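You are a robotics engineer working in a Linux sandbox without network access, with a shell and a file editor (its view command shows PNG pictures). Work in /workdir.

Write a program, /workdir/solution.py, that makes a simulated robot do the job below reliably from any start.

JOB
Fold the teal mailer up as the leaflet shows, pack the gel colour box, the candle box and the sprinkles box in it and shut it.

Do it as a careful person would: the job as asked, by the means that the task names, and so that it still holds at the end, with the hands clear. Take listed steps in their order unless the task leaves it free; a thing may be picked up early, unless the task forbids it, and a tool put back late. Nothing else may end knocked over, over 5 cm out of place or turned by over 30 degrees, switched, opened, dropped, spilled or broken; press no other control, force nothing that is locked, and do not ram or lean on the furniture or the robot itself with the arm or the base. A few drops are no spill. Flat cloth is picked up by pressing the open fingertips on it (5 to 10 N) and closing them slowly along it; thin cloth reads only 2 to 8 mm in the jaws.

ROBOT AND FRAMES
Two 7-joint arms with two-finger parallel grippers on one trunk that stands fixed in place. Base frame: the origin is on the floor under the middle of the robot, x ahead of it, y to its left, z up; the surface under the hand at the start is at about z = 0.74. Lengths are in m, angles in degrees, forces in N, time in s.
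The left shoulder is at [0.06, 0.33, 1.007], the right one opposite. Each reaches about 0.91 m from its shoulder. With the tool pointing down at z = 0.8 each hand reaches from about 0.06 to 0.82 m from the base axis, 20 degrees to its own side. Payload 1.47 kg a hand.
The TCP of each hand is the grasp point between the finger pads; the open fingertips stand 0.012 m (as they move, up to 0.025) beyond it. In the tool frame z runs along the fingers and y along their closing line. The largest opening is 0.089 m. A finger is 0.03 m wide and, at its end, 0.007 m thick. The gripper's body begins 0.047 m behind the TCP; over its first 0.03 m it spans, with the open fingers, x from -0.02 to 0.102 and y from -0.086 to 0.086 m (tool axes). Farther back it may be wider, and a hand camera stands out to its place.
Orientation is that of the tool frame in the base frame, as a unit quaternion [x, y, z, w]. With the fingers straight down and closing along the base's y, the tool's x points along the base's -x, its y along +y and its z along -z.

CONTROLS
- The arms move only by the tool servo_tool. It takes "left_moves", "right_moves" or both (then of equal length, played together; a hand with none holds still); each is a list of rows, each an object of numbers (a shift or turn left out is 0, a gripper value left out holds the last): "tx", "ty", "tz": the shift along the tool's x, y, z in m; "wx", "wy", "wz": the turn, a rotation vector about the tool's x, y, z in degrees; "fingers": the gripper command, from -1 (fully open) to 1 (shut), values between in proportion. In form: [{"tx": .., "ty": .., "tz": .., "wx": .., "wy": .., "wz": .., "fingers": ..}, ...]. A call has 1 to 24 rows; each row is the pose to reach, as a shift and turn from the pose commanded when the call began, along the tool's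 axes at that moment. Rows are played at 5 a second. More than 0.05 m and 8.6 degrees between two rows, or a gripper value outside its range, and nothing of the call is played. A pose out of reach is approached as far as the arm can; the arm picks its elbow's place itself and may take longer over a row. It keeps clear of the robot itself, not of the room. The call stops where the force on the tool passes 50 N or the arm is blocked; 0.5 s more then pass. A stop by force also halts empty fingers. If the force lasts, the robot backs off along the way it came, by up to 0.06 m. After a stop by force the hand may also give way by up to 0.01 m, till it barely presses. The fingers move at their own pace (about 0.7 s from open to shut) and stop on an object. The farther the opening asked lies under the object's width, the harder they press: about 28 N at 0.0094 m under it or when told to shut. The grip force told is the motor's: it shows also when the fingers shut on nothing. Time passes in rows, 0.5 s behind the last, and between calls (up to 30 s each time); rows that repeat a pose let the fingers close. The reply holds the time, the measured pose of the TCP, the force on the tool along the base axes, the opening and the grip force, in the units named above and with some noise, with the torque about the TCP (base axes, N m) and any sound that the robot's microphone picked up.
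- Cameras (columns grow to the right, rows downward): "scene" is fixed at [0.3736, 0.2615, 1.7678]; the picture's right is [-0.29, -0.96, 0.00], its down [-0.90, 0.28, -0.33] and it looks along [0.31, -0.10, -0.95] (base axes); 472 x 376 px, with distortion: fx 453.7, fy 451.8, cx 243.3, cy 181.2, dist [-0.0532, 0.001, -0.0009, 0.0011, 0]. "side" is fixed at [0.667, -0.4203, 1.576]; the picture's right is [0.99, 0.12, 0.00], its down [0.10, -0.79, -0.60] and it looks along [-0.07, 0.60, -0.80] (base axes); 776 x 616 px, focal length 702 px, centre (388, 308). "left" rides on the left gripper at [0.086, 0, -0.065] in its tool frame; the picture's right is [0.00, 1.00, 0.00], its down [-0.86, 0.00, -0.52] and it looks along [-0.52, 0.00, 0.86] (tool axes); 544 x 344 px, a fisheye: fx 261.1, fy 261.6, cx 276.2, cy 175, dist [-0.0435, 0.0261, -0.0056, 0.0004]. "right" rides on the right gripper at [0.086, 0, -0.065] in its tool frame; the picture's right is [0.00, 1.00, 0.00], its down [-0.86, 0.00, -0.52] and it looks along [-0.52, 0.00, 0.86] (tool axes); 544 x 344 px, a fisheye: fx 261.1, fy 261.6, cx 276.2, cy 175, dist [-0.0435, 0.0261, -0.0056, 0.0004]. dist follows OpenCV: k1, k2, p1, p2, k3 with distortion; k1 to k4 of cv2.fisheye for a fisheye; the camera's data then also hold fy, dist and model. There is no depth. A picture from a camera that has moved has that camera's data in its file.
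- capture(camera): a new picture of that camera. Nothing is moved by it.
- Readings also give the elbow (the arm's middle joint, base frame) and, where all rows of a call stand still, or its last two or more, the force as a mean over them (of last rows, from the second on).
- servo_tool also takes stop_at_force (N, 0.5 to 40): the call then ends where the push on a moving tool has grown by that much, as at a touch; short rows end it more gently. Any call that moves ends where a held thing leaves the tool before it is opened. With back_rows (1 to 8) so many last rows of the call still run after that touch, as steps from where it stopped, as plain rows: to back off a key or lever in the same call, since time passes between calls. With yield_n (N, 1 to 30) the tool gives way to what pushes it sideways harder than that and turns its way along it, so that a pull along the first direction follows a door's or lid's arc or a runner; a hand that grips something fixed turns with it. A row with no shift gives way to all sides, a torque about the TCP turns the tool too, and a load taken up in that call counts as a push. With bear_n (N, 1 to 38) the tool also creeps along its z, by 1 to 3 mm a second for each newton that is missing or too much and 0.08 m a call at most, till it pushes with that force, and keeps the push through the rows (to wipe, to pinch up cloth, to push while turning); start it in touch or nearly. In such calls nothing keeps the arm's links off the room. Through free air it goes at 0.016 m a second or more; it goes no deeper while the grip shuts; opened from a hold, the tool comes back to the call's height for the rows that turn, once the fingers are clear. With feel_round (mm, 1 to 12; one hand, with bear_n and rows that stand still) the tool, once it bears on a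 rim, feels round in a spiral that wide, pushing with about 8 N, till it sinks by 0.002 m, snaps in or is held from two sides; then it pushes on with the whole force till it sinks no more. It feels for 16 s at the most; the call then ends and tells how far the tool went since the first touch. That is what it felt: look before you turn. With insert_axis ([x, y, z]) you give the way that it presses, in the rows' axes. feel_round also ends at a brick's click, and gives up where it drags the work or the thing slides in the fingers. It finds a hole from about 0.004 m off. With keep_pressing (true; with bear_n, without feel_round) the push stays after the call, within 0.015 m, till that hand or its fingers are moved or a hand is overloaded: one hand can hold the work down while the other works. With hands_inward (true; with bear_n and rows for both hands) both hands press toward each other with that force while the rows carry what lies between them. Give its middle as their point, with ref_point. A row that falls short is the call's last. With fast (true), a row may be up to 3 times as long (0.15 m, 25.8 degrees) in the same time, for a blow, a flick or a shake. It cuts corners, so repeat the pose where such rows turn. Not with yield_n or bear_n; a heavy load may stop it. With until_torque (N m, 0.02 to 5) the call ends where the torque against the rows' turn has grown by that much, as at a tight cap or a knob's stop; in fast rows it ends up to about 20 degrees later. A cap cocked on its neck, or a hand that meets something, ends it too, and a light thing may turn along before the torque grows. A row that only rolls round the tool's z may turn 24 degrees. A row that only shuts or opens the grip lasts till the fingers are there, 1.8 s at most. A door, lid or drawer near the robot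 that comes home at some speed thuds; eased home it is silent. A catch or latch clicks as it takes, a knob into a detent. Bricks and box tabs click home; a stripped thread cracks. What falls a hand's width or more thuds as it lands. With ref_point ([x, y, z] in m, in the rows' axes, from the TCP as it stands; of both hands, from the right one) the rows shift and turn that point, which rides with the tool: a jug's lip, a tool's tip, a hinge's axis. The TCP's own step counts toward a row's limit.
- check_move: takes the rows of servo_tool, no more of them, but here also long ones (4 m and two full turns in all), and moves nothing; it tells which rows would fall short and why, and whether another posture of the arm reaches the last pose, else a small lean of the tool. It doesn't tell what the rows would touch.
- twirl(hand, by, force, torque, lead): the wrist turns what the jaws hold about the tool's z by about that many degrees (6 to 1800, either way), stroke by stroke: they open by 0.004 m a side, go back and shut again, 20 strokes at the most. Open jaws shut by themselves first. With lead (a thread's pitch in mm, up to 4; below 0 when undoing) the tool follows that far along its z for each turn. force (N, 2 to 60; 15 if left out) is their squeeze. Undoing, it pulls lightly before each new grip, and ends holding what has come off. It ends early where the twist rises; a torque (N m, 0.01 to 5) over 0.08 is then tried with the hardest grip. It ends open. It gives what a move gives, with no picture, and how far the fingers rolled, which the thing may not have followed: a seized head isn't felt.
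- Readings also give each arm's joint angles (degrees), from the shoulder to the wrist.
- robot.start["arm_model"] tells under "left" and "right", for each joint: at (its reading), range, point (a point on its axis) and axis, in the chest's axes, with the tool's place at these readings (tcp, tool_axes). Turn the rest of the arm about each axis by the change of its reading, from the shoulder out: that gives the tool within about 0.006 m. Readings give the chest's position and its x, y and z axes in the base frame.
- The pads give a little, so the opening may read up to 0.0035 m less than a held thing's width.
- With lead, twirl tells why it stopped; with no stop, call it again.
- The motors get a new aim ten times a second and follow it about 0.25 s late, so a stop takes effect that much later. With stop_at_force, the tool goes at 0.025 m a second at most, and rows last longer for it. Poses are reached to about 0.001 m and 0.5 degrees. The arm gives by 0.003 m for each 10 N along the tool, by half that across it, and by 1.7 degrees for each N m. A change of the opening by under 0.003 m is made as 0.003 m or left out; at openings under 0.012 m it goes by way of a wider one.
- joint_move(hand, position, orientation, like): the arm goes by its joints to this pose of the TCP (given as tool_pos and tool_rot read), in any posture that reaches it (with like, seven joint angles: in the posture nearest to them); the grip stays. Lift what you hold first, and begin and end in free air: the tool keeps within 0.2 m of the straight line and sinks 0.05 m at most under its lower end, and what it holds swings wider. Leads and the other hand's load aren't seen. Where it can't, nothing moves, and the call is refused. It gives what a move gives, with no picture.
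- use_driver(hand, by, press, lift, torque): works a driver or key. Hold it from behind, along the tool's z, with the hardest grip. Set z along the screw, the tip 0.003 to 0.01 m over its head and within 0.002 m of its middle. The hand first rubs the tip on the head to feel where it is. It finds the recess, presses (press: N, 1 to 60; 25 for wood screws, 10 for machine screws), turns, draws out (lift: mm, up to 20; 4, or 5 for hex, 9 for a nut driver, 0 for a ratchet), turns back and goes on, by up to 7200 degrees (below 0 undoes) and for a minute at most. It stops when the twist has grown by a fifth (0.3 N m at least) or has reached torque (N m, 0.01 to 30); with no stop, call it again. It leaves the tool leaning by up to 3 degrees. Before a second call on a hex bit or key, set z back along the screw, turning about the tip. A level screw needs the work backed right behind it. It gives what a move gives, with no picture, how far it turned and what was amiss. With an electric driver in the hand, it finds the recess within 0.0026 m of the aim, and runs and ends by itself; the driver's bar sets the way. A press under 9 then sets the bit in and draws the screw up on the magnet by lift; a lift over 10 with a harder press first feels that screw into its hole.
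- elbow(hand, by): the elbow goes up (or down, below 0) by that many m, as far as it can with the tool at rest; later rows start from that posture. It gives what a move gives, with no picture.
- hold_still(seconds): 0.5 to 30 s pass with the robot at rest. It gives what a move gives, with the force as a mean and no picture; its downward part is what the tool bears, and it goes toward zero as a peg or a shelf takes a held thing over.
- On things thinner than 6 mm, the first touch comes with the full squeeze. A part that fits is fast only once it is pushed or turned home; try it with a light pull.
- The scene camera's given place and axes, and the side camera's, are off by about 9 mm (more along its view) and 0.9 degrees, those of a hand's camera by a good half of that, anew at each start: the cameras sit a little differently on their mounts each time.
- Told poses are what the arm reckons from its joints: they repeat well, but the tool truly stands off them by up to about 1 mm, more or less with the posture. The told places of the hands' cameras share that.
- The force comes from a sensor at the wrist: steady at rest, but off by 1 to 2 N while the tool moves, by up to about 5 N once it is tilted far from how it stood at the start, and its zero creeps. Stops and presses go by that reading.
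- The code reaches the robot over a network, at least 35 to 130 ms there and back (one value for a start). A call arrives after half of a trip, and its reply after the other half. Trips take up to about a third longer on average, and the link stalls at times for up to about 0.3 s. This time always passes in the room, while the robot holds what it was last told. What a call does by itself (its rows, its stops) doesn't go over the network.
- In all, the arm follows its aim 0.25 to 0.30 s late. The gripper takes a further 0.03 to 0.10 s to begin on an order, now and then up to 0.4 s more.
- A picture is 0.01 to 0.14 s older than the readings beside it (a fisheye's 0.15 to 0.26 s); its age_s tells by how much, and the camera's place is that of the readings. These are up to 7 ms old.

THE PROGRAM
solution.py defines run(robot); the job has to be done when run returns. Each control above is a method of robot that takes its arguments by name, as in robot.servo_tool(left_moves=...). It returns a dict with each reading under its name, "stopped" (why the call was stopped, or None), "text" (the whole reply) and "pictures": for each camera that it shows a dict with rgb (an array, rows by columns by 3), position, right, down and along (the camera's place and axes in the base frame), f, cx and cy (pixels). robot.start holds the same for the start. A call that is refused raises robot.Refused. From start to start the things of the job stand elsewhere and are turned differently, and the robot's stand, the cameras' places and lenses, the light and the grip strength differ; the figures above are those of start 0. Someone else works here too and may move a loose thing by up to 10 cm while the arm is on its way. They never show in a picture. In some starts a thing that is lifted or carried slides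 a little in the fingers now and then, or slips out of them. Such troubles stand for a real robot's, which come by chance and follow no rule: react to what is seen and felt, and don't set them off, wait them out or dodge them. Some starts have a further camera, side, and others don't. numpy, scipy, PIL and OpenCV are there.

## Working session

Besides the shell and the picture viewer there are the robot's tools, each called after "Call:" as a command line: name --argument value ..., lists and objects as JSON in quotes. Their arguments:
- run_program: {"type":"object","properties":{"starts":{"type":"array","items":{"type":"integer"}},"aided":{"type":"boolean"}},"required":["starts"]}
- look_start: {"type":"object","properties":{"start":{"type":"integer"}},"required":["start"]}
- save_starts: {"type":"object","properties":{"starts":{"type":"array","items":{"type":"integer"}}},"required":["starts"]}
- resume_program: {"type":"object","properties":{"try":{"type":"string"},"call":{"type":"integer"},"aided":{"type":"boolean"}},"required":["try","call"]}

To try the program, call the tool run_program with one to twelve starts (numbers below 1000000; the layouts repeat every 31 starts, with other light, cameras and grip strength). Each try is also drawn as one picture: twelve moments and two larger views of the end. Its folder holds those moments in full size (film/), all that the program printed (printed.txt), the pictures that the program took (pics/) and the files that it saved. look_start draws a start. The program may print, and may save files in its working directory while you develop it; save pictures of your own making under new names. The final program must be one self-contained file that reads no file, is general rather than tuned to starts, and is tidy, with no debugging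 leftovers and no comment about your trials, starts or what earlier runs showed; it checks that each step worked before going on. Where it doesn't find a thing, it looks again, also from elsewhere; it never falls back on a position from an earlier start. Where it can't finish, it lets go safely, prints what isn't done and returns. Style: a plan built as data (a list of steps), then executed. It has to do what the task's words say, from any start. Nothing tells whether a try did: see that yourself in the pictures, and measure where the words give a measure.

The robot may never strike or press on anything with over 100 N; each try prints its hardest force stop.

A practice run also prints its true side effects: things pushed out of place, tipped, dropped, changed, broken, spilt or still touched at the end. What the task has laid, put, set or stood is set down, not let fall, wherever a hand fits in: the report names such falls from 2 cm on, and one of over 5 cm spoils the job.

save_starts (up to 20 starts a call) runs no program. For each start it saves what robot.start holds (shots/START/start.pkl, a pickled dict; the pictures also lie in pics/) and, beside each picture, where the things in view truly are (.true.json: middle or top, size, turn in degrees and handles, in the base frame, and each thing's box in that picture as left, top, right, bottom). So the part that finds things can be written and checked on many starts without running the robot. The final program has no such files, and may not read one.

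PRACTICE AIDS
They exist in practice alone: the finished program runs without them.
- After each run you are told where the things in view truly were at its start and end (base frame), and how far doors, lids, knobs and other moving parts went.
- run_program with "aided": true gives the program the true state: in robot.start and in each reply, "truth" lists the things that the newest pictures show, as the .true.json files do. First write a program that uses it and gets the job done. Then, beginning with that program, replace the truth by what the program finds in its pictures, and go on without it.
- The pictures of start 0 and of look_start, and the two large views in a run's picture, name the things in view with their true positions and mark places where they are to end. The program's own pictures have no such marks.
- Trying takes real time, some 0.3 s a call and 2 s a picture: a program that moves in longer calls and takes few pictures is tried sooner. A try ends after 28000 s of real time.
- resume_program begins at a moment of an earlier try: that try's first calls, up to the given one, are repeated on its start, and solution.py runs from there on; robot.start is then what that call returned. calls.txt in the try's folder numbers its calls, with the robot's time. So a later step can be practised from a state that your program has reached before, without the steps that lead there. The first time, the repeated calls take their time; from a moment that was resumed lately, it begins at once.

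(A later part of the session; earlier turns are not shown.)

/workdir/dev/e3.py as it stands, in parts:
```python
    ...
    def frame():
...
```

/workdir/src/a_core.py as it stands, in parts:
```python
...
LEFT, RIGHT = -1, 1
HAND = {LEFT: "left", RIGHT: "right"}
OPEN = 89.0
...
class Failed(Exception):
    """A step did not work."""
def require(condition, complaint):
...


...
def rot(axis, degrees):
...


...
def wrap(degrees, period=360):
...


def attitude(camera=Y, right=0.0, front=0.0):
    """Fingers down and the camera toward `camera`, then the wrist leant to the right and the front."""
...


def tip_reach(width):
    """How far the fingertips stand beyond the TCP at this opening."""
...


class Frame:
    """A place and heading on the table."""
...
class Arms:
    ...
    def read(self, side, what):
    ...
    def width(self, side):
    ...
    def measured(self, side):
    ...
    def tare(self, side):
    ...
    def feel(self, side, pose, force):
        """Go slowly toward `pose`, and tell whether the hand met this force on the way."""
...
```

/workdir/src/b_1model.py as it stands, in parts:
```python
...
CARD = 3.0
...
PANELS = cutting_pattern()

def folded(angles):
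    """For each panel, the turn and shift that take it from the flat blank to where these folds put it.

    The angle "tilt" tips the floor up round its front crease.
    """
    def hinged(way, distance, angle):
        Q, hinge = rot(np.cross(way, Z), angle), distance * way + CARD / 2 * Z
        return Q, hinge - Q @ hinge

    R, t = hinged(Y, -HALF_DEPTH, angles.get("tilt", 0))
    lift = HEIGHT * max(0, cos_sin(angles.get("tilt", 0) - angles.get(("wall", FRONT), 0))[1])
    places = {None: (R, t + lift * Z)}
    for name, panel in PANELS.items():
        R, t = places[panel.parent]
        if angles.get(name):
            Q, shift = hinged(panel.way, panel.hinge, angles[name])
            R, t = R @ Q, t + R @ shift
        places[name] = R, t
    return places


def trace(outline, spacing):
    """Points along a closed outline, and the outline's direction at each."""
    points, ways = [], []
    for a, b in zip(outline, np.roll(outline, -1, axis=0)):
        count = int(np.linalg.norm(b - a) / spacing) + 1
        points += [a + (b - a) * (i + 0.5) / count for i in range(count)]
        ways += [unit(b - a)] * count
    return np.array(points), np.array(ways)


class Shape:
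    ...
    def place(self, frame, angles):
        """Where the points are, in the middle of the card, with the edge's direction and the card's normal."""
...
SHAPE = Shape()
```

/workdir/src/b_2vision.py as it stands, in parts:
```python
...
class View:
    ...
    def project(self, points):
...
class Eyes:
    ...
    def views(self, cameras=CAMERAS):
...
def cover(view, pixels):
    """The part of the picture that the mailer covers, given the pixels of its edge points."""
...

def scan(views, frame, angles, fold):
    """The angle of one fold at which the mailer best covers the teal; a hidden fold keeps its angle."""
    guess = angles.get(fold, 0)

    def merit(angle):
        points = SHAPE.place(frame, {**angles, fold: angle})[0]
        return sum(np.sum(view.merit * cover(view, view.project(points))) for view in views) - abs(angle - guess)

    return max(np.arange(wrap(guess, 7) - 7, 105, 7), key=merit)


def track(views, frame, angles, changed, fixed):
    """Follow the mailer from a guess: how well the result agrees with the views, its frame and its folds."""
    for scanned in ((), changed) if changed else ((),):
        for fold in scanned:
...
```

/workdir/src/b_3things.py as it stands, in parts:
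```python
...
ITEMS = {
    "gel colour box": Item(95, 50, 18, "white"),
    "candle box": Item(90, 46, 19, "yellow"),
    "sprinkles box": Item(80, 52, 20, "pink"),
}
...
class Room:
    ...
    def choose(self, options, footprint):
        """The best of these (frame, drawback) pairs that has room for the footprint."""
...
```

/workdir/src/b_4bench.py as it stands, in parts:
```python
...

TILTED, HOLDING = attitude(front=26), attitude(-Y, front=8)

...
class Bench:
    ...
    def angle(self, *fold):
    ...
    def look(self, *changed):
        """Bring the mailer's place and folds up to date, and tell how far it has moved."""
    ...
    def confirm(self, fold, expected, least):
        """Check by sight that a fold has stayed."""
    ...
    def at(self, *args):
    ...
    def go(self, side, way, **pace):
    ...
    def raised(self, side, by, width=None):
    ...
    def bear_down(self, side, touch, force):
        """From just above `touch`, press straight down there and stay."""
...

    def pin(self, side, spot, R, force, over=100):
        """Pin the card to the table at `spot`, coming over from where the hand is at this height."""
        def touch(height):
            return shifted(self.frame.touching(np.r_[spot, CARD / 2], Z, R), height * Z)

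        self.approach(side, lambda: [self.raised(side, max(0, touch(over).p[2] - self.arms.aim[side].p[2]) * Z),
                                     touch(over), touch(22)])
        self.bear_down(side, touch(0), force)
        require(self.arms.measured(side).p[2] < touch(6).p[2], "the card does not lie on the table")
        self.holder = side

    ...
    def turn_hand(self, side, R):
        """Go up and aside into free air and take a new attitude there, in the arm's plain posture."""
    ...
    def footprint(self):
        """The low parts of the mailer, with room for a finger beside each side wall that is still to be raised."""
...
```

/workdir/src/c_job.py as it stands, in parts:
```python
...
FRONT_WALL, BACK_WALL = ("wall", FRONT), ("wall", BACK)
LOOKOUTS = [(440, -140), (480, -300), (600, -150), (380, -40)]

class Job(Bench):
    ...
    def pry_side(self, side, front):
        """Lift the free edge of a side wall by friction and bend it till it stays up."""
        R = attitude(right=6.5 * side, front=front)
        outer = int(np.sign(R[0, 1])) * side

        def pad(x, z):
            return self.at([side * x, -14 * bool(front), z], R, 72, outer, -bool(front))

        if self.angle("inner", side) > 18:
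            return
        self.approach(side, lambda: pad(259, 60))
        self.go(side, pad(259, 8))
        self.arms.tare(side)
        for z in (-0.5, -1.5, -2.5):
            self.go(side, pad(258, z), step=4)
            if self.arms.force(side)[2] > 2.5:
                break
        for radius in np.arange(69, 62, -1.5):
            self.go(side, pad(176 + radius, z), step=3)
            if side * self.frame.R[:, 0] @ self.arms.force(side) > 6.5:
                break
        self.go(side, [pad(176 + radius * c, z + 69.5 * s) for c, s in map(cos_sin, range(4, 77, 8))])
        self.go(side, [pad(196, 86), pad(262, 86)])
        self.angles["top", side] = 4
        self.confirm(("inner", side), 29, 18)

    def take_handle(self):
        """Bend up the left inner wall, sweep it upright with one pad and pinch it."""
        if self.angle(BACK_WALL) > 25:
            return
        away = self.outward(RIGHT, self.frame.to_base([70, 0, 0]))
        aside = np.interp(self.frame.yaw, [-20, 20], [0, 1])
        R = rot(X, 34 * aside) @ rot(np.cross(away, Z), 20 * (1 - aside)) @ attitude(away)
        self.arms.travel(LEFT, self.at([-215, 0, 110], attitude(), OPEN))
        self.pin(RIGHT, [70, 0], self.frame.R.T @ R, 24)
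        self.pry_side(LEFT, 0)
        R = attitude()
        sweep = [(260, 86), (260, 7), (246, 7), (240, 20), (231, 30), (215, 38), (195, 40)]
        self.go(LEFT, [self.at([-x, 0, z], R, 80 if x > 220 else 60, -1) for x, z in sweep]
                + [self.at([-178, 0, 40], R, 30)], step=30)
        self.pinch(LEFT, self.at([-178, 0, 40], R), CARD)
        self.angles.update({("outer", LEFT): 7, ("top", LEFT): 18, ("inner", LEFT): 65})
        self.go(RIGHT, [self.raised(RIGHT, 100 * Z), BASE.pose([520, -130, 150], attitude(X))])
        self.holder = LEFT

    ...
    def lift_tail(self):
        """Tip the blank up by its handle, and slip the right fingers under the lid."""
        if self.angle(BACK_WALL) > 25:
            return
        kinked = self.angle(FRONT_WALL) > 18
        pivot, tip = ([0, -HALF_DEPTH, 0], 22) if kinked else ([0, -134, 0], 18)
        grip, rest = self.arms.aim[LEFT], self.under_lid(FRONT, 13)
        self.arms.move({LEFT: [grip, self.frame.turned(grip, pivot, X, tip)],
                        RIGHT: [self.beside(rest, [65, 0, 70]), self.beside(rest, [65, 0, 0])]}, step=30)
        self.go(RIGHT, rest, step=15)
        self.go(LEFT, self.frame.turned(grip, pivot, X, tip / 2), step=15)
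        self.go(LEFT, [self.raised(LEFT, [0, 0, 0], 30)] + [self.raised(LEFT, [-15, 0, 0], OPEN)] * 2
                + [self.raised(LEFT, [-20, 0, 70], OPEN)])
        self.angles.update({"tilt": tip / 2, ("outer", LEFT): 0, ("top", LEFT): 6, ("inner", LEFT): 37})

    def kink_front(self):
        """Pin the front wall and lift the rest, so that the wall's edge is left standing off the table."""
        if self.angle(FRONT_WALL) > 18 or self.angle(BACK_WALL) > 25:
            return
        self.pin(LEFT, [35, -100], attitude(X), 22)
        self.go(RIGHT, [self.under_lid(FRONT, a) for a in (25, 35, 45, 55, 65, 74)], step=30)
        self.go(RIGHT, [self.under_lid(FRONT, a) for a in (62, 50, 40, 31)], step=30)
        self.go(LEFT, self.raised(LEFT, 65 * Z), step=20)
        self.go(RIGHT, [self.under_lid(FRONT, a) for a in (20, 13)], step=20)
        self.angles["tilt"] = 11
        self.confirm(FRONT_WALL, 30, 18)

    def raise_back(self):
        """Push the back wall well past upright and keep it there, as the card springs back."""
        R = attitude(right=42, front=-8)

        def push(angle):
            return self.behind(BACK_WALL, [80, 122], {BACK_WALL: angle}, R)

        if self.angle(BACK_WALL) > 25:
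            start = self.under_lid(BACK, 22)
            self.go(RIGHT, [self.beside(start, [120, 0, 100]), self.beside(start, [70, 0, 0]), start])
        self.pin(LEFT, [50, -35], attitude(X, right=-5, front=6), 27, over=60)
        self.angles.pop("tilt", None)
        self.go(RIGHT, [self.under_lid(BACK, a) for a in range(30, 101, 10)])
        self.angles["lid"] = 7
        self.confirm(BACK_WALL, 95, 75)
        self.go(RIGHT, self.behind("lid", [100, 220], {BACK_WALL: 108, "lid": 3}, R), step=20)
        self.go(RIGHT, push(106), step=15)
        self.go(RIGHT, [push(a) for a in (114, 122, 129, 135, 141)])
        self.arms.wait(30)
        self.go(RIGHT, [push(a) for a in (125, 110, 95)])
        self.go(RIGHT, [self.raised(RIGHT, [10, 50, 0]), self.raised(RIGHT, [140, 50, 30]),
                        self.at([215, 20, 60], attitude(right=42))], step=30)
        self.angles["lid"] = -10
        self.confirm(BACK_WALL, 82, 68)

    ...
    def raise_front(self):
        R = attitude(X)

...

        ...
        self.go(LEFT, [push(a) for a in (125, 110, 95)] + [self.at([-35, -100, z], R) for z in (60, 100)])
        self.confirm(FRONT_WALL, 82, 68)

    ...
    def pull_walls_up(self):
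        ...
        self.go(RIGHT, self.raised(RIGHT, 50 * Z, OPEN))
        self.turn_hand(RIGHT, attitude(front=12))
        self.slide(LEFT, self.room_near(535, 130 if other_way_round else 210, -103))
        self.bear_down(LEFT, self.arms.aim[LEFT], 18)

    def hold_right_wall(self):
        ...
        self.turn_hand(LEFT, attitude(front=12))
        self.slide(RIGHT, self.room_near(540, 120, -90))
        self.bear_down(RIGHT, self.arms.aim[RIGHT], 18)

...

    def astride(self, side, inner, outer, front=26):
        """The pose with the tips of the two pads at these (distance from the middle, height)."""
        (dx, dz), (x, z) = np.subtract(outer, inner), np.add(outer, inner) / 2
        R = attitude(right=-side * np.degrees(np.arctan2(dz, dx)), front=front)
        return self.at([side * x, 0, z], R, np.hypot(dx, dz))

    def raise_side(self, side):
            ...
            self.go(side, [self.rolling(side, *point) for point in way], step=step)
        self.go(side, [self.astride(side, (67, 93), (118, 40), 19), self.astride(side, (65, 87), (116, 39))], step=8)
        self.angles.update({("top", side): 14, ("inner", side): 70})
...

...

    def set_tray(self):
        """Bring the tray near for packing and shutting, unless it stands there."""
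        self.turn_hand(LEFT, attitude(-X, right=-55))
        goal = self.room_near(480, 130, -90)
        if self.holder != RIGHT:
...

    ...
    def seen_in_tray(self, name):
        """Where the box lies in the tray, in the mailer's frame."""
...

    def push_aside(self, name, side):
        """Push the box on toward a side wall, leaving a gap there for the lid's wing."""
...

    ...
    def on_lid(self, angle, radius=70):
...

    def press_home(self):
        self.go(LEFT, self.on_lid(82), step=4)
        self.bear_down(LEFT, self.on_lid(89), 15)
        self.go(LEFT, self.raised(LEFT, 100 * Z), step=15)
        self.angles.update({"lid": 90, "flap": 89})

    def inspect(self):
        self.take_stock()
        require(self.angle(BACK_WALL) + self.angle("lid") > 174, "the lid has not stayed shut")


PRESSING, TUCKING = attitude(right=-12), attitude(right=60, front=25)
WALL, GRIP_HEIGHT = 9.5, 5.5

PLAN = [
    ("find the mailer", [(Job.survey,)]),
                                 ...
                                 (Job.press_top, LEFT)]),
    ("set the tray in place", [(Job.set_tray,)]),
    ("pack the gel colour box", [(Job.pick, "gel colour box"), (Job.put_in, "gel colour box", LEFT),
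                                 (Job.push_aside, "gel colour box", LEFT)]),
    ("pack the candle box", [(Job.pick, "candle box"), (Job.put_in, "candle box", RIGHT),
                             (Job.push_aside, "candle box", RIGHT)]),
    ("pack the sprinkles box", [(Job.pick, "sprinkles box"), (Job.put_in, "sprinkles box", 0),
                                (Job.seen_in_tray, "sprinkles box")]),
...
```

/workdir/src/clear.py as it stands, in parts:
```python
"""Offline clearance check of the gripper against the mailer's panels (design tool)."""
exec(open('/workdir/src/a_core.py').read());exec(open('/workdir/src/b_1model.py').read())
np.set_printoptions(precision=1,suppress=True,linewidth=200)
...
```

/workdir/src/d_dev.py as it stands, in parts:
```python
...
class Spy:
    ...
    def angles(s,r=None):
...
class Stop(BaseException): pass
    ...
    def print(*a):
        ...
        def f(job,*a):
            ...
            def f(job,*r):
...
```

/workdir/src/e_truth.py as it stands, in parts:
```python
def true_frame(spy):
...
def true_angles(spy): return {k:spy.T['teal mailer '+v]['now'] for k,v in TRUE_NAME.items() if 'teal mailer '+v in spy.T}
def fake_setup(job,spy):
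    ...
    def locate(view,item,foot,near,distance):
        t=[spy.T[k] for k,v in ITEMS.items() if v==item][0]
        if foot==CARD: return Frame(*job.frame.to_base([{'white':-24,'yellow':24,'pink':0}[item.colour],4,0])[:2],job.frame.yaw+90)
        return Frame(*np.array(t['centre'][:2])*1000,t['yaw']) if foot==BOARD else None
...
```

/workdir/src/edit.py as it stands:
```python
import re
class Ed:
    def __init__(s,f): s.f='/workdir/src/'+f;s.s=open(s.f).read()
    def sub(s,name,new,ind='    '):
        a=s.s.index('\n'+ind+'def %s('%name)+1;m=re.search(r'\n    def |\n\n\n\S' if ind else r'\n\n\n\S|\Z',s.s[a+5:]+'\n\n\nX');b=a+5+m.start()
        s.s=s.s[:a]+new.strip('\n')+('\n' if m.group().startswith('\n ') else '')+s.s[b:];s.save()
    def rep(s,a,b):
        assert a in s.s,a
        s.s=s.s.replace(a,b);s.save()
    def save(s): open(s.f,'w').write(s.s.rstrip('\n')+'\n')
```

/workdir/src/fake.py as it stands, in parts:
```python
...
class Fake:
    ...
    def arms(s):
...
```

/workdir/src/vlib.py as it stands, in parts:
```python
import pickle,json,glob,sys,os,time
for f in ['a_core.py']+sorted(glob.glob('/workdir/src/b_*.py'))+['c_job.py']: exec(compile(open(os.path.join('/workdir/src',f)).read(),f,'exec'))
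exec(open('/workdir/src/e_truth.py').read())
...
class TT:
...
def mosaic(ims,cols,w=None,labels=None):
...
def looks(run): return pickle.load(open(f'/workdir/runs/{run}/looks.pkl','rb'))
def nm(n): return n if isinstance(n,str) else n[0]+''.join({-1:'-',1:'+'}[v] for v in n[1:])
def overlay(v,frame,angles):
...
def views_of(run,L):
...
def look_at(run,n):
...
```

```bash
cd /workdir/src; cat > /tmp/p.py <<'E'
from edit import *
e=Ed('b_1model.py')
a=e.s.index('def folded');b=e.s.index('def trace')
e.s=e.s[:a]+'''def folded(angles):
    """For each panel, the turn and shift that take it from the flat blank to where these folds put it."""
    places = {None: (np.eye(3), np.zeros(3))}
    for name, panel in PANELS.items():
        R, t = places[panel.parent]
        if angles.get(name):
            Q, hinge = rot(np.cross(panel.way, Z), angles[name]), panel.hinge * panel.way + CARD / 2 * Z
            R, t = R @ Q, t + R @ (hinge - Q @ hinge)
        places[name] = R, t
    return places


'''+e.s[b:];e.save()
e=Ed('b_2vision.py')
e.sub('scan','''
def scan(views, frame, angles, fold):
    """The angle of one fold at which the mailer best covers the teal; a hidden fold keeps its angle."""
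    guess = angles.get(fold, 0)
    middle = SHAPE.place(frame, angles)[0][SHAPE.panel == list(PANELS).index(fold)].mean(axis=0)
    pixel_areas = [np.sum((middle - view.position) ** 2) / view.focal[0] ** 2 for view in views]

    def merit(angle):
        points = SHAPE.place(frame, {**angles, fold: angle})[0]
        return sum(area * np.sum(view.merit * cover(view, view.project(points)))
                   for view, area in zip(views, pixel_areas)) - 10 * abs(angle - guess)

    return max(np.arange(wrap(guess, 5) - 15, 105, 5), key=merit)
''','')
e=Ed('b_4bench.py')
e.rep("TILTED, HOLDING = attitude(front=26), attitude(-Y, front=8)","HOLDING = attitude(-Y, front=8)")
e.rep('        self.angles.pop("tilt", None)\n','')
e.sub('approach','''
    def approach(self, side, way, looking=True):
        """Follow `way()` to just short of the mailer, and anew if the mailer then turns out to stand elsewhere."""
        for _ in range(3):
            self.go(side, way())
            self.arms.tare(side)
            if not looking or self.look() < 10:
                return
        raise Failed("the mailer does not stay in place")
''')
e.rep("force, over=100):","force, over=100, looking=True):")
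e.rep("touch(over), touch(22)])","touch(over), touch(22)], looking)")
e.sub('room_near','''
    def room_near(self, x, y, yaw, also=()):
        """The nearest place that has room for the mailer, and for these further points of its frame."""
        options = [(Frame(x + dx, y + dy, yaw), abs(dx) + abs(dy) / 2)
                   for dx in range(-30, 31, 10) for dy in range(-30, 311 - y, 10)]
        return self.room.choose(options, np.array([*self.footprint(), *also]))
''')
e=Ed('c_job.py')
e.rep('''PRESSING, TUCKING = attitude(right=-12), attitude(right=60, front=25)
WALL, GRIP_HEIGHT = 9.5, 5.5

''','')
e.rep('''LOOKOUTS =''','''TILTED, PRESSING, TUCKING = attitude(front=20), attitude(right=-12), attitude(right=60, front=25)
WALL = 9.5  # the thickness of a locked side wall
GRIP_HEIGHT = 7.5  # of the fingertips over the underside of a small box
ELBOW_ROOM = [(225, 0, 0), (225, 90, 0)]  # to be free beside the tray while the hand fetches the boxes
LOOKOUTS =''')
e.rep('self.angles.update({"tilt": tip / 2, ("outer"','self.angles.update({("outer"')
e.rep("self.pin(LEFT, [35, -100], attitude(X), 22)","self.pin(LEFT, [35, -100], attitude(X), 22, looking=False)")
e.rep('''        self.angles["tilt"] = 11
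        self.confirm(FRONT_WALL, 30, 18)
''','')
e.rep('''27, over=60)
        self.angles.pop("tilt", None)
''','''27, over=60, looking=False)
        self.angles.update({BACK_WALL: max(15, self.angle(BACK_WALL)), "lid": 8, ("wing", RIGHT): 10})
        self.confirm(FRONT_WALL, 30, 15)
''')
e.rep('''        self.angles["lid"] = 7
''','''        self.angles.update({"lid": 7, ("wing", RIGHT): 3})
''')
e.rep("self.confirm(BACK_WALL, 82, 68)","self.confirm(BACK_WALL, 72, 60)")
e.rep("self.confirm(FRONT_WALL, 82, 68)","self.confirm(FRONT_WALL, 80, 65)")
e.rep("attitude(front=12)","attitude(front=17)")
e.rep("def astride(self, side, inner, outer, front=26):","def astride(self, side, inner, outer):")
e.rep("R = attitude(right=-side * np.degrees(np.arctan2(dz, dx)), front=front)\n        return self.at([side * x, 0, z], R, np.hypot(dx, dz))","return self.at([side * x, 0, z], rot(Y, -side * np.degrees(np.arctan2(dz, dx))) @ TILTED, np.hypot(dx, dz))")
e.rep("(118, 40), 19)","(118, 40))")
e.rep("self.room_near(540, 120, -90)","self.room_near(555, 120, -97)")
e.rep('''def set_tray(self):
        """Bring the tray near for packing and shutting, unless it stands there."""''','''def set_tray(self, free=()):
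        """Bring the tray near, with these points beside it free, unless it stands there."""''')
e.rep("self.room_near(480, 130, -90)","self.room_near(480, 130, -90, free)")
e.rep('("set the tray in place", [(Job.set_tray,)])','("set the tray in place", [(Job.set_tray, ELBOW_ROOM)])')
e.sub('put_in','''
    def put_in(self, name, x):
        """Set the box down in the tray, this far to the right of the middle."""
        item, opening = ITEMS[name], self.arms.aim[RIGHT].width

        def over(x, y, z, turn=0):
            return self.at([x, y, z], rot(Z, turn) @ HOLDING, item.width)._replace(width=opening)

        if opening > item.width:
            return
        self.go(RIGHT, [self.raised(RIGHT, 25 * Z), over(290, -15, 40, -40)], step=30, carrying=True)
        self.look()
        self.go(RIGHT, [over(190, -10, 92), over(x, 0, 92)], step=30, carrying=True)
        self.look()
        tip = self.arms.aim[RIGHT].p + tip_reach(item.width) * self.arms.aim[RIGHT].R[:, 2]
        held = locate(*self.eyes.views(["right"]), item, 92 - GRIP_HEIGHT, tip, 60)
        y = 4 - ((held.origin - tip) @ self.frame.R[:, 1] if held else 0)
        require(self.arms.width(RIGHT) > item.width - 5, f"the {name} slipped out")
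        self.go(RIGHT, [over(x, y, 92), over(x, y, 42)], step=30, carrying=True)
        require(self.arms.feel(RIGHT, over(x, y, CARD), 3), "the floor of the mailer was not felt")
        self.go(RIGHT, [self.raised(RIGHT, z * Z, item.width + 5) for z in (0, 0, 30)], step=15)
        self.go(RIGHT, self.at([0, -5, 90], HOLDING, 70))
''')
e.sub('push_aside','''
    def push_aside(self, name, goal):
        """Push the box on till its middle is at X = `goal`, which leaves a gap at the wall for the lid's wing."""
        side, offset = np.sign(goal), ITEMS[name].width / 2 + 7
        for _ in range(2):
            x, y, _ = self.seen_in_tray(name)
            if side * (goal - x) < 3 or side * x < -30:
                return
            start, end = x - side * (offset + 10), goal - side * offset
            self.go(RIGHT, [self.at([start, y, z], HOLDING) for z in (90, 30)])
            if not self.arms.feel(RIGHT, self.at([start, y, 15], HOLDING), 5):
                self.go(RIGHT, [self.at([x, y, 15], HOLDING) for x in (end, end, end - side * 9)], step=8)
            self.go(RIGHT, self.raised(RIGHT, 80 * Z))
''')
e.rep('''(Job.put_in, "gel colour box", LEFT),
                                 (Job.push_aside, "gel colour box", LEFT)''','''(Job.put_in, "gel colour box", -24),
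                                 (Job.push_aside, "gel colour box", -60)''')
e.rep('''(Job.put_in, "candle box", RIGHT),
                             (Job.push_aside, "candle box", RIGHT)''','''(Job.put_in, "candle box", 24),
                             (Job.push_aside, "candle box", 62)''')
e.rep('"sprinkles box", 0)','"sprinkles box", 2)')
e.sub('press_home','''
    def press_home(self):
        self.go(LEFT, self.on_lid(82), step=4)
        self.bear_down(LEFT, self.on_lid(89), 15)
        require(self.arms.measured(LEFT).p[2] < self.on_lid(84).p[2], "the lid does not go down")
        self.go(LEFT, self.raised(LEFT, 100 * Z), step=15)
        self.angles["flap"] = 89
''')
e.sub('inspect','''
    def inspect(self):
        """See from the side that the lid has stayed down."""
        self.turn_hand(RIGHT, attitude())
        self.turn_hand(LEFT, attitude(-X, right=-45))
        self.go(LEFT, self.at([-200, 0, 100], attitude(-X, right=-45)))
        self.confirm("lid", 90, 84)
''')
E
PYTHONPATH=. python3 /tmp/p.py; sed -i "s/{'white':-24,'yellow':24,'pink':0}\[item.colour\]/{'white':-24,'yellow':24,'pink':0}[item.colour]*(2.6 if spy.__dict__.setdefault(item.colour,spy.n)<spy.n else 1)/" e_truth.py; ./mk ""; python3 fake.py 0 2 10 7 | cut -c1-150
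cat > /tmp/v5.py <<'E'
exec(open('/workdir/src/vlib.py').read())
for run in sys.argv[1:]:
    out=[]
    for L in looks(run):
        if not L['changed'] or 'tilt' in L['angles']: continue
        V=views_of(run,L);ta=true_angles(TT(L['T']));ag,f,a=track(V,Frame(*L['frame']),L['angles'],L['changed'],L['locked'])
        out+=['%d:%s=%.0f(%.0f)'%(L['n'],nm(k),a[k],ta[k]) for k in L['changed'] if k in ta and abs(a[k]-ta[k])>7]
    print(run,*out)
E
(python3 /tmp/v5.py 047_start0 047_start19 & python3 /tmp/v5.py 047_start10 047_start7 047_start1; wait)
```

```text
 call 153 put_in8 ('r', 13, [58, 70, 2, 28, -9, 78, -120])
 call 161 push_aside8 ('r', 5, [60, 76, -7, 28, 0, 71, -122])
 call 177 push_aside9 ('r', 2, [59, 78, -5, 22, -2, 75, -122])
 call 197 set_tray11 ('r', 8, [59, 59, -4, 32, -3, 85, -123])
0 t 575  485,315,-97 535,310,-103 555,140,-97 480,270,-90 480,150,-90 
 call 97 pull_walls_up5 ('l', 0, [-16, 12, 12, 144, -5, 17, 176])
2 t 558  485,245,-93 535,210,-103 555,120,-97 480,130,-90 
 call 97 pull_walls_up5 ('l', 0, [-16, 12, 12, 144, -5, 17, 177])
 call 122 hold_right_wall6 ('l', 0, [-11, 21, 14, 130, -9, 22, 177])
10 t 559  485,245,-93 535,190,-103 555,120,-97 480,130,-90 
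 call 98 pull_walls_up5 ('l', 0, [-22, 5, 19, 154, -6, 13, 183])
7 t 570  445,235,-90 535,250,-103 555,120,-97 480,210,-90 480,130,-90 
047_start0 162:ear+-=42(91) 162:ear++=99(89)
047_start19 429:wall-=97(90) 490:lid=33(64) 490:flap=88(104) 490:wing+=83(94) 509:wall-=102(90) 509:lid=23(64) 509:flap=94(104) 509:wing+=85(94) 548:wall-=82(90) 548:lid=89(65) 548:flap=87(104) 548:wing+=70(94)
047_start10 424:lid=87(75) 424:flap=88(100) 424:wing-=85(92) 424:wing+=76(94) 443:lid=83(75) 443:flap=93(100) 443:wing+=76(94) 482:wing+=67(93) 501:wing+=68(93) 540:lid=87(73) 540:flap=88(102) 540:wing+=65(93)
047_start7
047_start1 119:wall+=92(104) 233:outer+=83(90)
```

```bash
cd /workdir/src; cat > /tmp/v.py <<'E'
exec(open('/workdir/src/vlib.py').read())
ims=[]
for run,n in (('047_start19',490),):
    L,V=look_at(run,n);T=TT(L['T']);ta=true_angles(T);ims+=[overlay(v,true_frame(T),ta) for v in V[::-1]]+[np.dstack([v.wood,v.teal,v.teal])*255 for v in V[::-1]]
    print({k:v['seen'] for k,v in L['T'].items() if 'lid' in k or 'flap' in k})
mosaic(ims,3,430)
E
python3 /tmp/v.py
```

```text
{'teal mailer left lid wing': 490, 'teal mailer lid': 485, 'teal mailer tuck flap': 485, 'teal mailer right lid wing': 490}
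```

View /workdir/v/a.png

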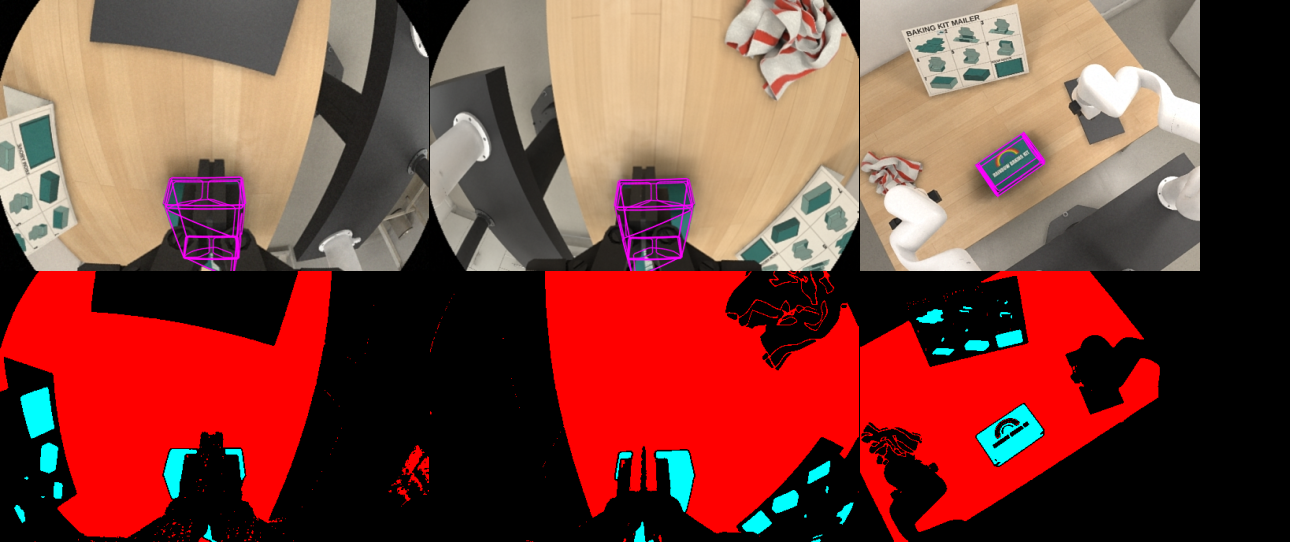

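```bash
cd /workdir/src; cat > /tmp/p.py <<'E'
from edit import *
e=Ed('b_4bench.py')
e.sub('take_stock','''
    def view_from(self, side, height, lean):
        self.turn_hand(side, attitude(side * X))
        self.go(side, self.at([side * 205, 0, height], attitude(side * X, right=side * lean), OPEN))

    def take_stock(self):
        """See anew, from both sides, where the mailer is and how all its folds stand."""
        for side in HAND:
            self.view_from(side, 160, 22)
        self.look(*(fold for fold in PANELS if fold != "floor" and fold not in self.locked))
        for side in HAND:
            self.turn_hand(side, attitude())
''')
e.rep("def room_near(self, x, y, yaw, also=()):","def room_near(self, x, y, yaw, also=(), farthest=310):")
e.rep("range(-30, 311 - y, 10)","range(-30, farthest - y + 1, 10)")
e=Ed('c_job.py')
e.rep('''        self.turn_hand(LEFT, attitude(-X, right=-45))
        self.go(LEFT, self.at([-200, 0, 100], attitude(-X, right=-45)))
''','''        self.view_from(LEFT, 100, 45)
''')
e.rep("-90, free)","-90, free, farthest=230)")
e.rep("[(225, 0, 0), (225, 90, 0)]","[(205, 0, 0), (205, 90, 0)]")
E
PYTHONPATH=. python3 /tmp/p.py; ./mk ""; (python3 fake.py $(seq 0 15) > /tmp/f1.txt & python3 fake.py $(seq 16 30) > /tmp/f2.txt; wait); cat /tmp/f1.txt /tmp/f2.txt | grep -v -E "pull_walls_up5 \('l', 0|hold_right_wall6 \('l', 0" | grep -v -E '^[0-9]+ t [0-9]+ +[^ ]+ [^ ]+ 555,120,-97 480,130,-90 $' | cut -c1-150; for s in 0 1 7; do CLEAR=142 python3 fake.py $s | grep -E 'pick|put_in|find|push_aside|seen|set_tray|turn_hand|clamp|approach' | grep -v ' F/[a-z0-9]*=[-0-9]*$' | cut -c1-150 | head -8; done
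```

```text
0 t 576  485,315,-97 535,310,-103 555,140,-97 450,230,-90 480,150,-90 
1 t 571  495,265,-96 535,260,-103 555,120,-97 480,210,-90 480,130,-90 
5 t 556  445,245,-90 535,210,-103 555,120,-97 480,140,-90 
7 t 570  445,235,-90 535,250,-103 555,120,-97 480,190,-90 480,130,-90 
9 t 573  495,285,-97 535,280,-103 555,130,-97 480,220,-90 480,130,-90 
11 t 574  485,245,-93 535,240,-103 555,120,-97 480,180,-90 480,130,-90 
16 t 554  495,245,-95 535,210,-103 555,120,-97 480,140,-90 
19 t 562  485,245,-93 535,210,-103 555,120,-97 480,130,-90 {'take_handle1': 109}
20 t 569  455,275,-90 535,260,-103 555,120,-97 480,190,-90 480,130,-90 
24 t 560  495,245,-95 535,210,-103 555,120,-97 480,150,-90 
143 set_tray:10 r F/ear+-=-1 F/ear++=-1 F/outer+=-1 F/inner+=-1 F/top+=-1
156 put_in:19 r F/table=2 F/floor=-1 knuckle/ear--=5 knuckle/top-=1 knuckle/inner-=1
166 pick:6 r camera/wing+=2
167 pick:12 r camera/wing+=2
168 pick:13 r camera/wing+=1
169 pick:14 r camera/wing+=1
170 put_in:9 r camera/wing+=2
174 put_in:19 r F/table=1 F/floor=-1 knuckle/top+=2 knuckle/inner+=2
143 set_tray:10 r F/ear+-=-1 F/ear++=-1 F/outer+=-1 F/inner+=-1 F/top+=-1
156 put_in:19 r F/table=2 F/floor=-1 knuckle/ear--=5 knuckle/top-=1 knuckle/inner-=1
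174 put_in:19 r F/table=1 F/floor=-1 knuckle/top+=2 knuckle/inner+=2
202 set_tray:10 r F/ear+-=-1 F/ear++=-1 F/outer+=-1 F/inner+=-1 F/top+=-1
143 set_tray:10 r F/ear+-=-1 F/ear++=-1 F/outer+=-1 F/inner+=-1 F/top+=-1
156 put_in:19 r F/table=2 F/floor=-1 knuckle/ear--=5 knuckle/top-=1 knuckle/inner-=1
174 put_in:19 r F/table=1 F/floor=-1 knuckle/top+=2 knuckle/inner+=2
202 set_tray:10 r F/ear+-=-1 F/ear++=-1 F/outer+=-1 F/inner+=-1 F/top+=-1
```

Call:
run_program --starts '[31,38,40,50,39,43,48,53,54,36,55,51]' --aided true

```text
start 31: the program ran to its end; ended at 683 s after 425 calls; force stops 0; side effects: none; picture: runs/048_start31/film.png
truly, at the start (base frame, m): teal mailer middle [0.576, 0.279, 0.741], turned -99.0 degrees; gel colour box middle [0.674, -0.097, 0.757], turned -100.0 degrees; teal mailer inside top [0.58, 0.278, 0.743], turned -99.0 degrees; candle box middle [0.494, -0.058, 0.757], turned -99.0 degrees; sprinkles box middle [0.584, -0.077, 0.758], turned -106.0 degrees; teal mailer front wall middle [0.477, 0.293, 0.741], turned to 0.0 degrees (shut 90.0, open 0.0); teal mailer left front ear middle [0.498, 0.427, 0.741], turned to -0.0 degrees (shut 90.0, open 0.0); teal mailer left outer wall middle [0.597, 0.42, 0.741], turned to 0.0 degrees (shut 90.0, open 0.0); teal mailer left wall top middle [0.602, 0.456, 0.741], turned to 0.0 degrees (shut 90.0, open 0.0); teal mailer right front ear middle [0.458, 0.16, 0.741], turned to -0.0 degrees (shut 90.0, open 0.0); teal mailer left inner wall middle [0.608, 0.493, 0.741], turned to 0.0 degrees (shut 90.0, open 0.0); teal mailer back wall middle [0.675, 0.264, 0.741], turned to -0.0 degrees (shut 90.0, open 0.0); teal mailer left back ear middle [0.694, 0.397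, 0.741], turned to 0.0 degrees (shut 90.0, open 0.0); teal mailer right outer wall middle [0.555, 0.138, 0.741], turned to 0.0 degrees (shut 90.0, open 0.0); teal mailer right wall top middle [0.549, 0.101, 0.741], turned to 0.0 degrees (shut 90.0, open 0.0); teal mailer right back ear middle [0.654, 0.13, 0.741], turned to 0.0 degrees (shut 90.0, open 0.0)
truly, at the end (base frame, m): teal mailer middle [0.484, 0.142, 0.741], turned -87.0 degrees; gel colour box middle [0.478, 0.203, 0.752], turned 3.0 degrees; teal mailer inside top [0.488, 0.142, 0.743], turned -87.0 degrees; candle box middle [0.483, 0.078, 0.752], turned 2.0 degrees; sprinkles box middle [0.483, 0.14, 0.753], turned 3.0 degrees; teal mailer left wall top middle [0.479, 0.247, 0.81], turned to 80.4 degrees (shut 90.0, open 0.0); teal mailer left outer wall middle [0.479, 0.251, 0.776], turned to 89.7 degrees (shut 90.0, open 0.0); teal mailer left inner wall middle [0.479, 0.243, 0.777], turned to 98.9 degrees (shut 90.0, open 0.0); teal mailer left lid wing middle [0.48, 0.239, 0.782], turned to 90.7 degrees (shut 90.0, open 0.0); teal mailer left back ear middle [0.515, 0.249, 0.774], turned to 89.6 degrees (shut 90.0, open 0.0); teal mailer left front ear middle [0.442, 0.245, 0.775], turned to 89.6 degrees (shut 90.0, open 0.0); teal mailer lid middle [0.484, 0.142, 0.807], turned to 90.8 degrees (shut 90.0, open 0.0); teal mailer back wall middle [0.55, 0.145, 0.776], turned to 91.1 degrees (shut 90.0, open 0.0); teal mailer tuck flap middle [0.42, 0.139, 0.774], turned to 88.8 degrees (shut 90.0, open 0.0); teal mailer front wall middle [0.417, 0.139, 0.775], turned to 89.2 degrees (shut 90.0, open 0.0); teal mailer right wall top middle [0.489, 0.037, 0.81], turned to 76.2 degrees (shut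 90.0, open 0.0)
truly, parts that move: teal mailer front wall turns from 90 (shut) to 0 (open) degrees: 0 at the start, 0 to 134.3 on the way, 89.2 at the end; teal mailer left front ear turns from 90 (shut) to 0 (open) degrees: -0 at the start, -0.4 to 154.9 on the way, 89.6 at the end; teal mailer left outer wall turns from 90 (shut) to 0 (open) degrees: 0 at the start, 0 to 90.4 on the way, 89.7 at the end; teal mailer left wall top turns from 90 (shut) to 0 (open) degrees: 0 at the start, 0 to 82.2 on the way, 80.4 at the end; teal mailer right front ear turns from 90 (shut) to 0 (open) degrees: -0 at the start, -0.4 to 158.2 on the way, 89.6 at the end; teal mailer left inner wall turns from 90 (shut) to 0 (open) degrees: 0 at the start, 0 to 127.5 on the way, 98.9 at the end; teal mailer back wall turns from 90 (shut) to 0 (open) degrees: -0 at the start, -1.6 to 123.8 on the way, 91.1 at the end; teal mailer left back ear turns from 90 (shut) to 0 (open) degrees: 0 at the start, -0.6 to 160.9 on the way, 89.6 at the end

start 38: the program ran to its end; ended at 702 s after 421 calls; force stops 0; side effects: none; picture: runs/048_start38/film.png
truly, at the start (base frame, m): teal mailer middle [0.449, 0.255, 0.741], turned -73.0 degrees; gel colour box middle [0.557, -0.107, 0.757], turned -76.0 degrees; teal mailer inside top [0.453, 0.256, 0.743], turned -73.0 degrees; candle box middle [0.377, -0.145, 0.757], turned -75.0 degrees; sprinkles box middle [0.467, -0.126, 0.758], turned -82.0 degrees; teal mailer front wall middle [0.353, 0.225, 0.741], turned to 0.0 degrees (shut 90.0, open 0.0); teal mailer right front ear middle [0.393, 0.097, 0.741], turned to -0.0 degrees (shut 90.0, open 0.0); teal mailer right outer wall middle [0.491, 0.118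, 0.741], turned to 0.0 degrees (shut 90.0, open 0.0); teal mailer back wall middle [0.545, 0.284, 0.741], turned to -0.0 degrees (shut 90.0, open 0.0); black slate board middle [0.467, -0.126, 0.744], turned -78.0 degrees; teal mailer left front ear middle [0.315, 0.355, 0.741], turned to -0.0 degrees (shut 90.0, open 0.0); teal mailer right wall top middle [0.501, 0.083, 0.741], turned to 0.0 degrees (shut 90.0, open 0.0); teal mailer left outer wall middle [0.407, 0.391, 0.741], turned to 0.0 degrees (shut 90.0, open 0.0); teal mailer right back ear middle [0.583, 0.155, 0.741], turned to 0.0 degrees (shut 90.0, open 0.0); teal mailer right inner wall middle [0.512, 0.047, 0.741], turned to 0.0 degrees (shut 90.0, open 0.0); teal mailer left wall top middle [0.396, 0.427, 0.741], turned to 0.0 degrees (shut 90.0, open 0.0)
truly, at the end (base frame, m): teal mailer middle [0.486, 0.134, 0.741], turned -89.0 degrees; gel colour box middle [0.487, 0.195, 0.752], turned 2.0 degrees; teal mailer inside top [0.49, 0.134, 0.743], turned -89.0 degrees; candle box middle [0.485, 0.072, 0.752], turned 0.0 degrees; sprinkles box middle [0.487, 0.133, 0.753], turned 2.0 degrees; teal mailer left wall top middle [0.485, 0.239, 0.81], turned to 78.6 degrees (shut 90.0, open 0.0); teal mailer left outer wall middle [0.485, 0.242, 0.776], turned to 89.7 degrees (shut 90.0, open 0.0); teal mailer left inner wall middle [0.485, 0.235, 0.777], turned to 100.7 degrees (shut 90.0, open 0.0); teal mailer left lid wing middle [0.485, 0.23, 0.782], turned to 91.2 degrees (shut 90.0, open 0.0); teal mailer left back ear middle [0.521, 0.24, 0.774], turned to 89.6 degrees (shut 90.0, open 0.0); teal mailer left front ear middle [0.448, 0.238, 0.775], turned to 89.6 degrees (shut 90.0, open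 0.0); teal mailer lid middle [0.487, 0.134, 0.807], turned to 90.7 degrees (shut 90.0, open 0.0); black slate board middle [0.467, -0.126, 0.744], turned -78.0 degrees; teal mailer back wall middle [0.552, 0.135, 0.776], turned to 91.1 degrees (shut 90.0, open 0.0); teal mailer tuck flap middle [0.423, 0.133, 0.775], turned to 88.9 degrees (shut 90.0, open 0.0); teal mailer front wall middle [0.42, 0.133, 0.775], turned to 89.2 degrees (shut 90.0, open 0.0)
truly, parts that move: teal mailer front wall turns from 90 (shut) to 0 (open) degrees: 0 at the start, 0 to 135.2 on the way, 89.2 at the end; teal mailer right front ear turns from 90 (shut) to 0 (open) degrees: -0 at the start, -1.6 to 158.9 on the way, 89.6 at the end; teal mailer right outer wall turns from 90 (shut) to 0 (open) degrees: 0 at the start, -0.3 to 90.4 on the way, 89.7 at the end; teal mailer back wall turns from 90 (shut) to 0 (open) degrees: -0 at the start, -1.7 to 126.7 on the way, 91.1 at the end; teal mailer left front ear turns from 90 (shut) to 0 (open) degrees: -0 at the start, -1.6 to 156.6 on the way, 89.6 at the end; teal mailer right wall top turns from 90 (shut) to 0 (open) degrees: 0 at the start, 0 to 80.8 on the way, 76.3 at the end; teal mailer left outer wall turns from 90 (shut) to 0 (open) degrees: 0 at the start, 0 to 90.4 on the way, 89.7 at the end; teal mailer right back ear turns from 90 (shut) to 0 (open) degrees: 0 at the start, 0 to 158.8 on the way, 89.6 at the end

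start 40: the program ran to its end; ended at 686 s after 427 calls; force stops 0; side effects: none; picture: runs/048_start40/film.png
truly, at the start (base frame, m): teal mailer middle [0.578, 0.257, 0.741], turned -79.0 degrees; gel colour box middle [0.604, -0.089, 0.757], turned -87.0 degrees; teal mailer inside top [0.582, 0.258, 0.743], turned -79.0 degrees; candle box middle [0.42, -0.091, 0.757], turned -86.0 degrees; sprinkles box middle [0.512, -0.09, 0.758], turned -93.0 degrees; teal mailer front wall middle [0.479, 0.238, 0.741], turned to 0.0 degrees (shut 90.0, open 0.0); black slate board middle [0.512, -0.09, 0.744], turned -89.0 degrees; teal mailer right front ear middle [0.506, 0.106, 0.741], turned to -0.0 degrees (shut 90.0, open 0.0); teal mailer left front ear middle [0.455, 0.371, 0.741], turned to -0.0 degrees (shut 90.0, open 0.0); teal mailer right outer wall middle [0.605, 0.117, 0.741], turned to 0.0 degrees (shut 90.0, open 0.0); teal mailer left outer wall middle [0.551, 0.397, 0.741], turned to 0.0 degrees (shut 90.0, open 0.0); teal mailer right wall top middle [0.612, 0.081, 0.741], turned to 0.0 degrees (shut 90.0, open 0.0); teal mailer right inner wall middle [0.619, 0.045, 0.741], turned to 0.0 degrees (shut 90.0, open 0.0); teal mailer left wall top middle [0.544, 0.434, 0.741], turned to 0.0 degrees (shut 90.0, open 0.0); teal mailer back wall middle [0.677, 0.276, 0.741], turned to -0.0 degrees (shut 90.0, open 0.0); teal mailer left inner wall middle [0.537, 0.47, 0.741], turned to 0.0 degrees (shut 90.0, open 0.0)
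truly, at the end (base frame, m): teal mailer middle [0.481, 0.131, 0.741], turned -87.0 degrees; gel colour box middle [0.478, 0.191, 0.752], turned 3.0 degrees; teal mailer inside top [0.485, 0.131, 0.743], turned -87.0 degrees; candle box middle [0.484, 0.07, 0.752], turned 3.0 degrees; sprinkles box middle [0.48, 0.129, 0.753], turned 3.0 degrees; teal mailer left wall top middle [0.475, 0.236, 0.81], turned to 79.0 degrees (shut 90.0, open 0.0); teal mailer left outer wall middle [0.475, 0.239, 0.776], turned to 89.7 degrees (shut 90.0, open 0.0); teal mailer left inner wall middle [0.475, 0.232, 0.777], turned to 100.3 degrees (shut 90.0, open 0.0); teal mailer left lid wing middle [0.475, 0.228, 0.782], turned to 89.2 degrees (shut 90.0, open 0.0); teal mailer left back ear middle [0.511, 0.238, 0.774], turned to 89.6 degrees (shut 90.0, open 0.0); teal mailer left front ear middle [0.438, 0.234, 0.775], turned to 89.6 degrees (shut 90.0, open 0.0); teal mailer lid middle [0.481, 0.131, 0.807], turned to 90.8 degrees (shut 90.0, open 0.0); teal mailer back wall middle [0.547, 0.135, 0.776], turned to 91.1 degrees (shut 90.0, open 0.0); black slate board middle [0.512, -0.09, 0.744], turned -89.0 degrees; teal mailer tuck flap middle [0.417, 0.127, 0.774], turned to 88.8 degrees (shut 90.0, open 0.0); teal mailer front wall middle [0.414, 0.127, 0.775], turned to 89.2 degrees (shut 90.0, open 0.0)
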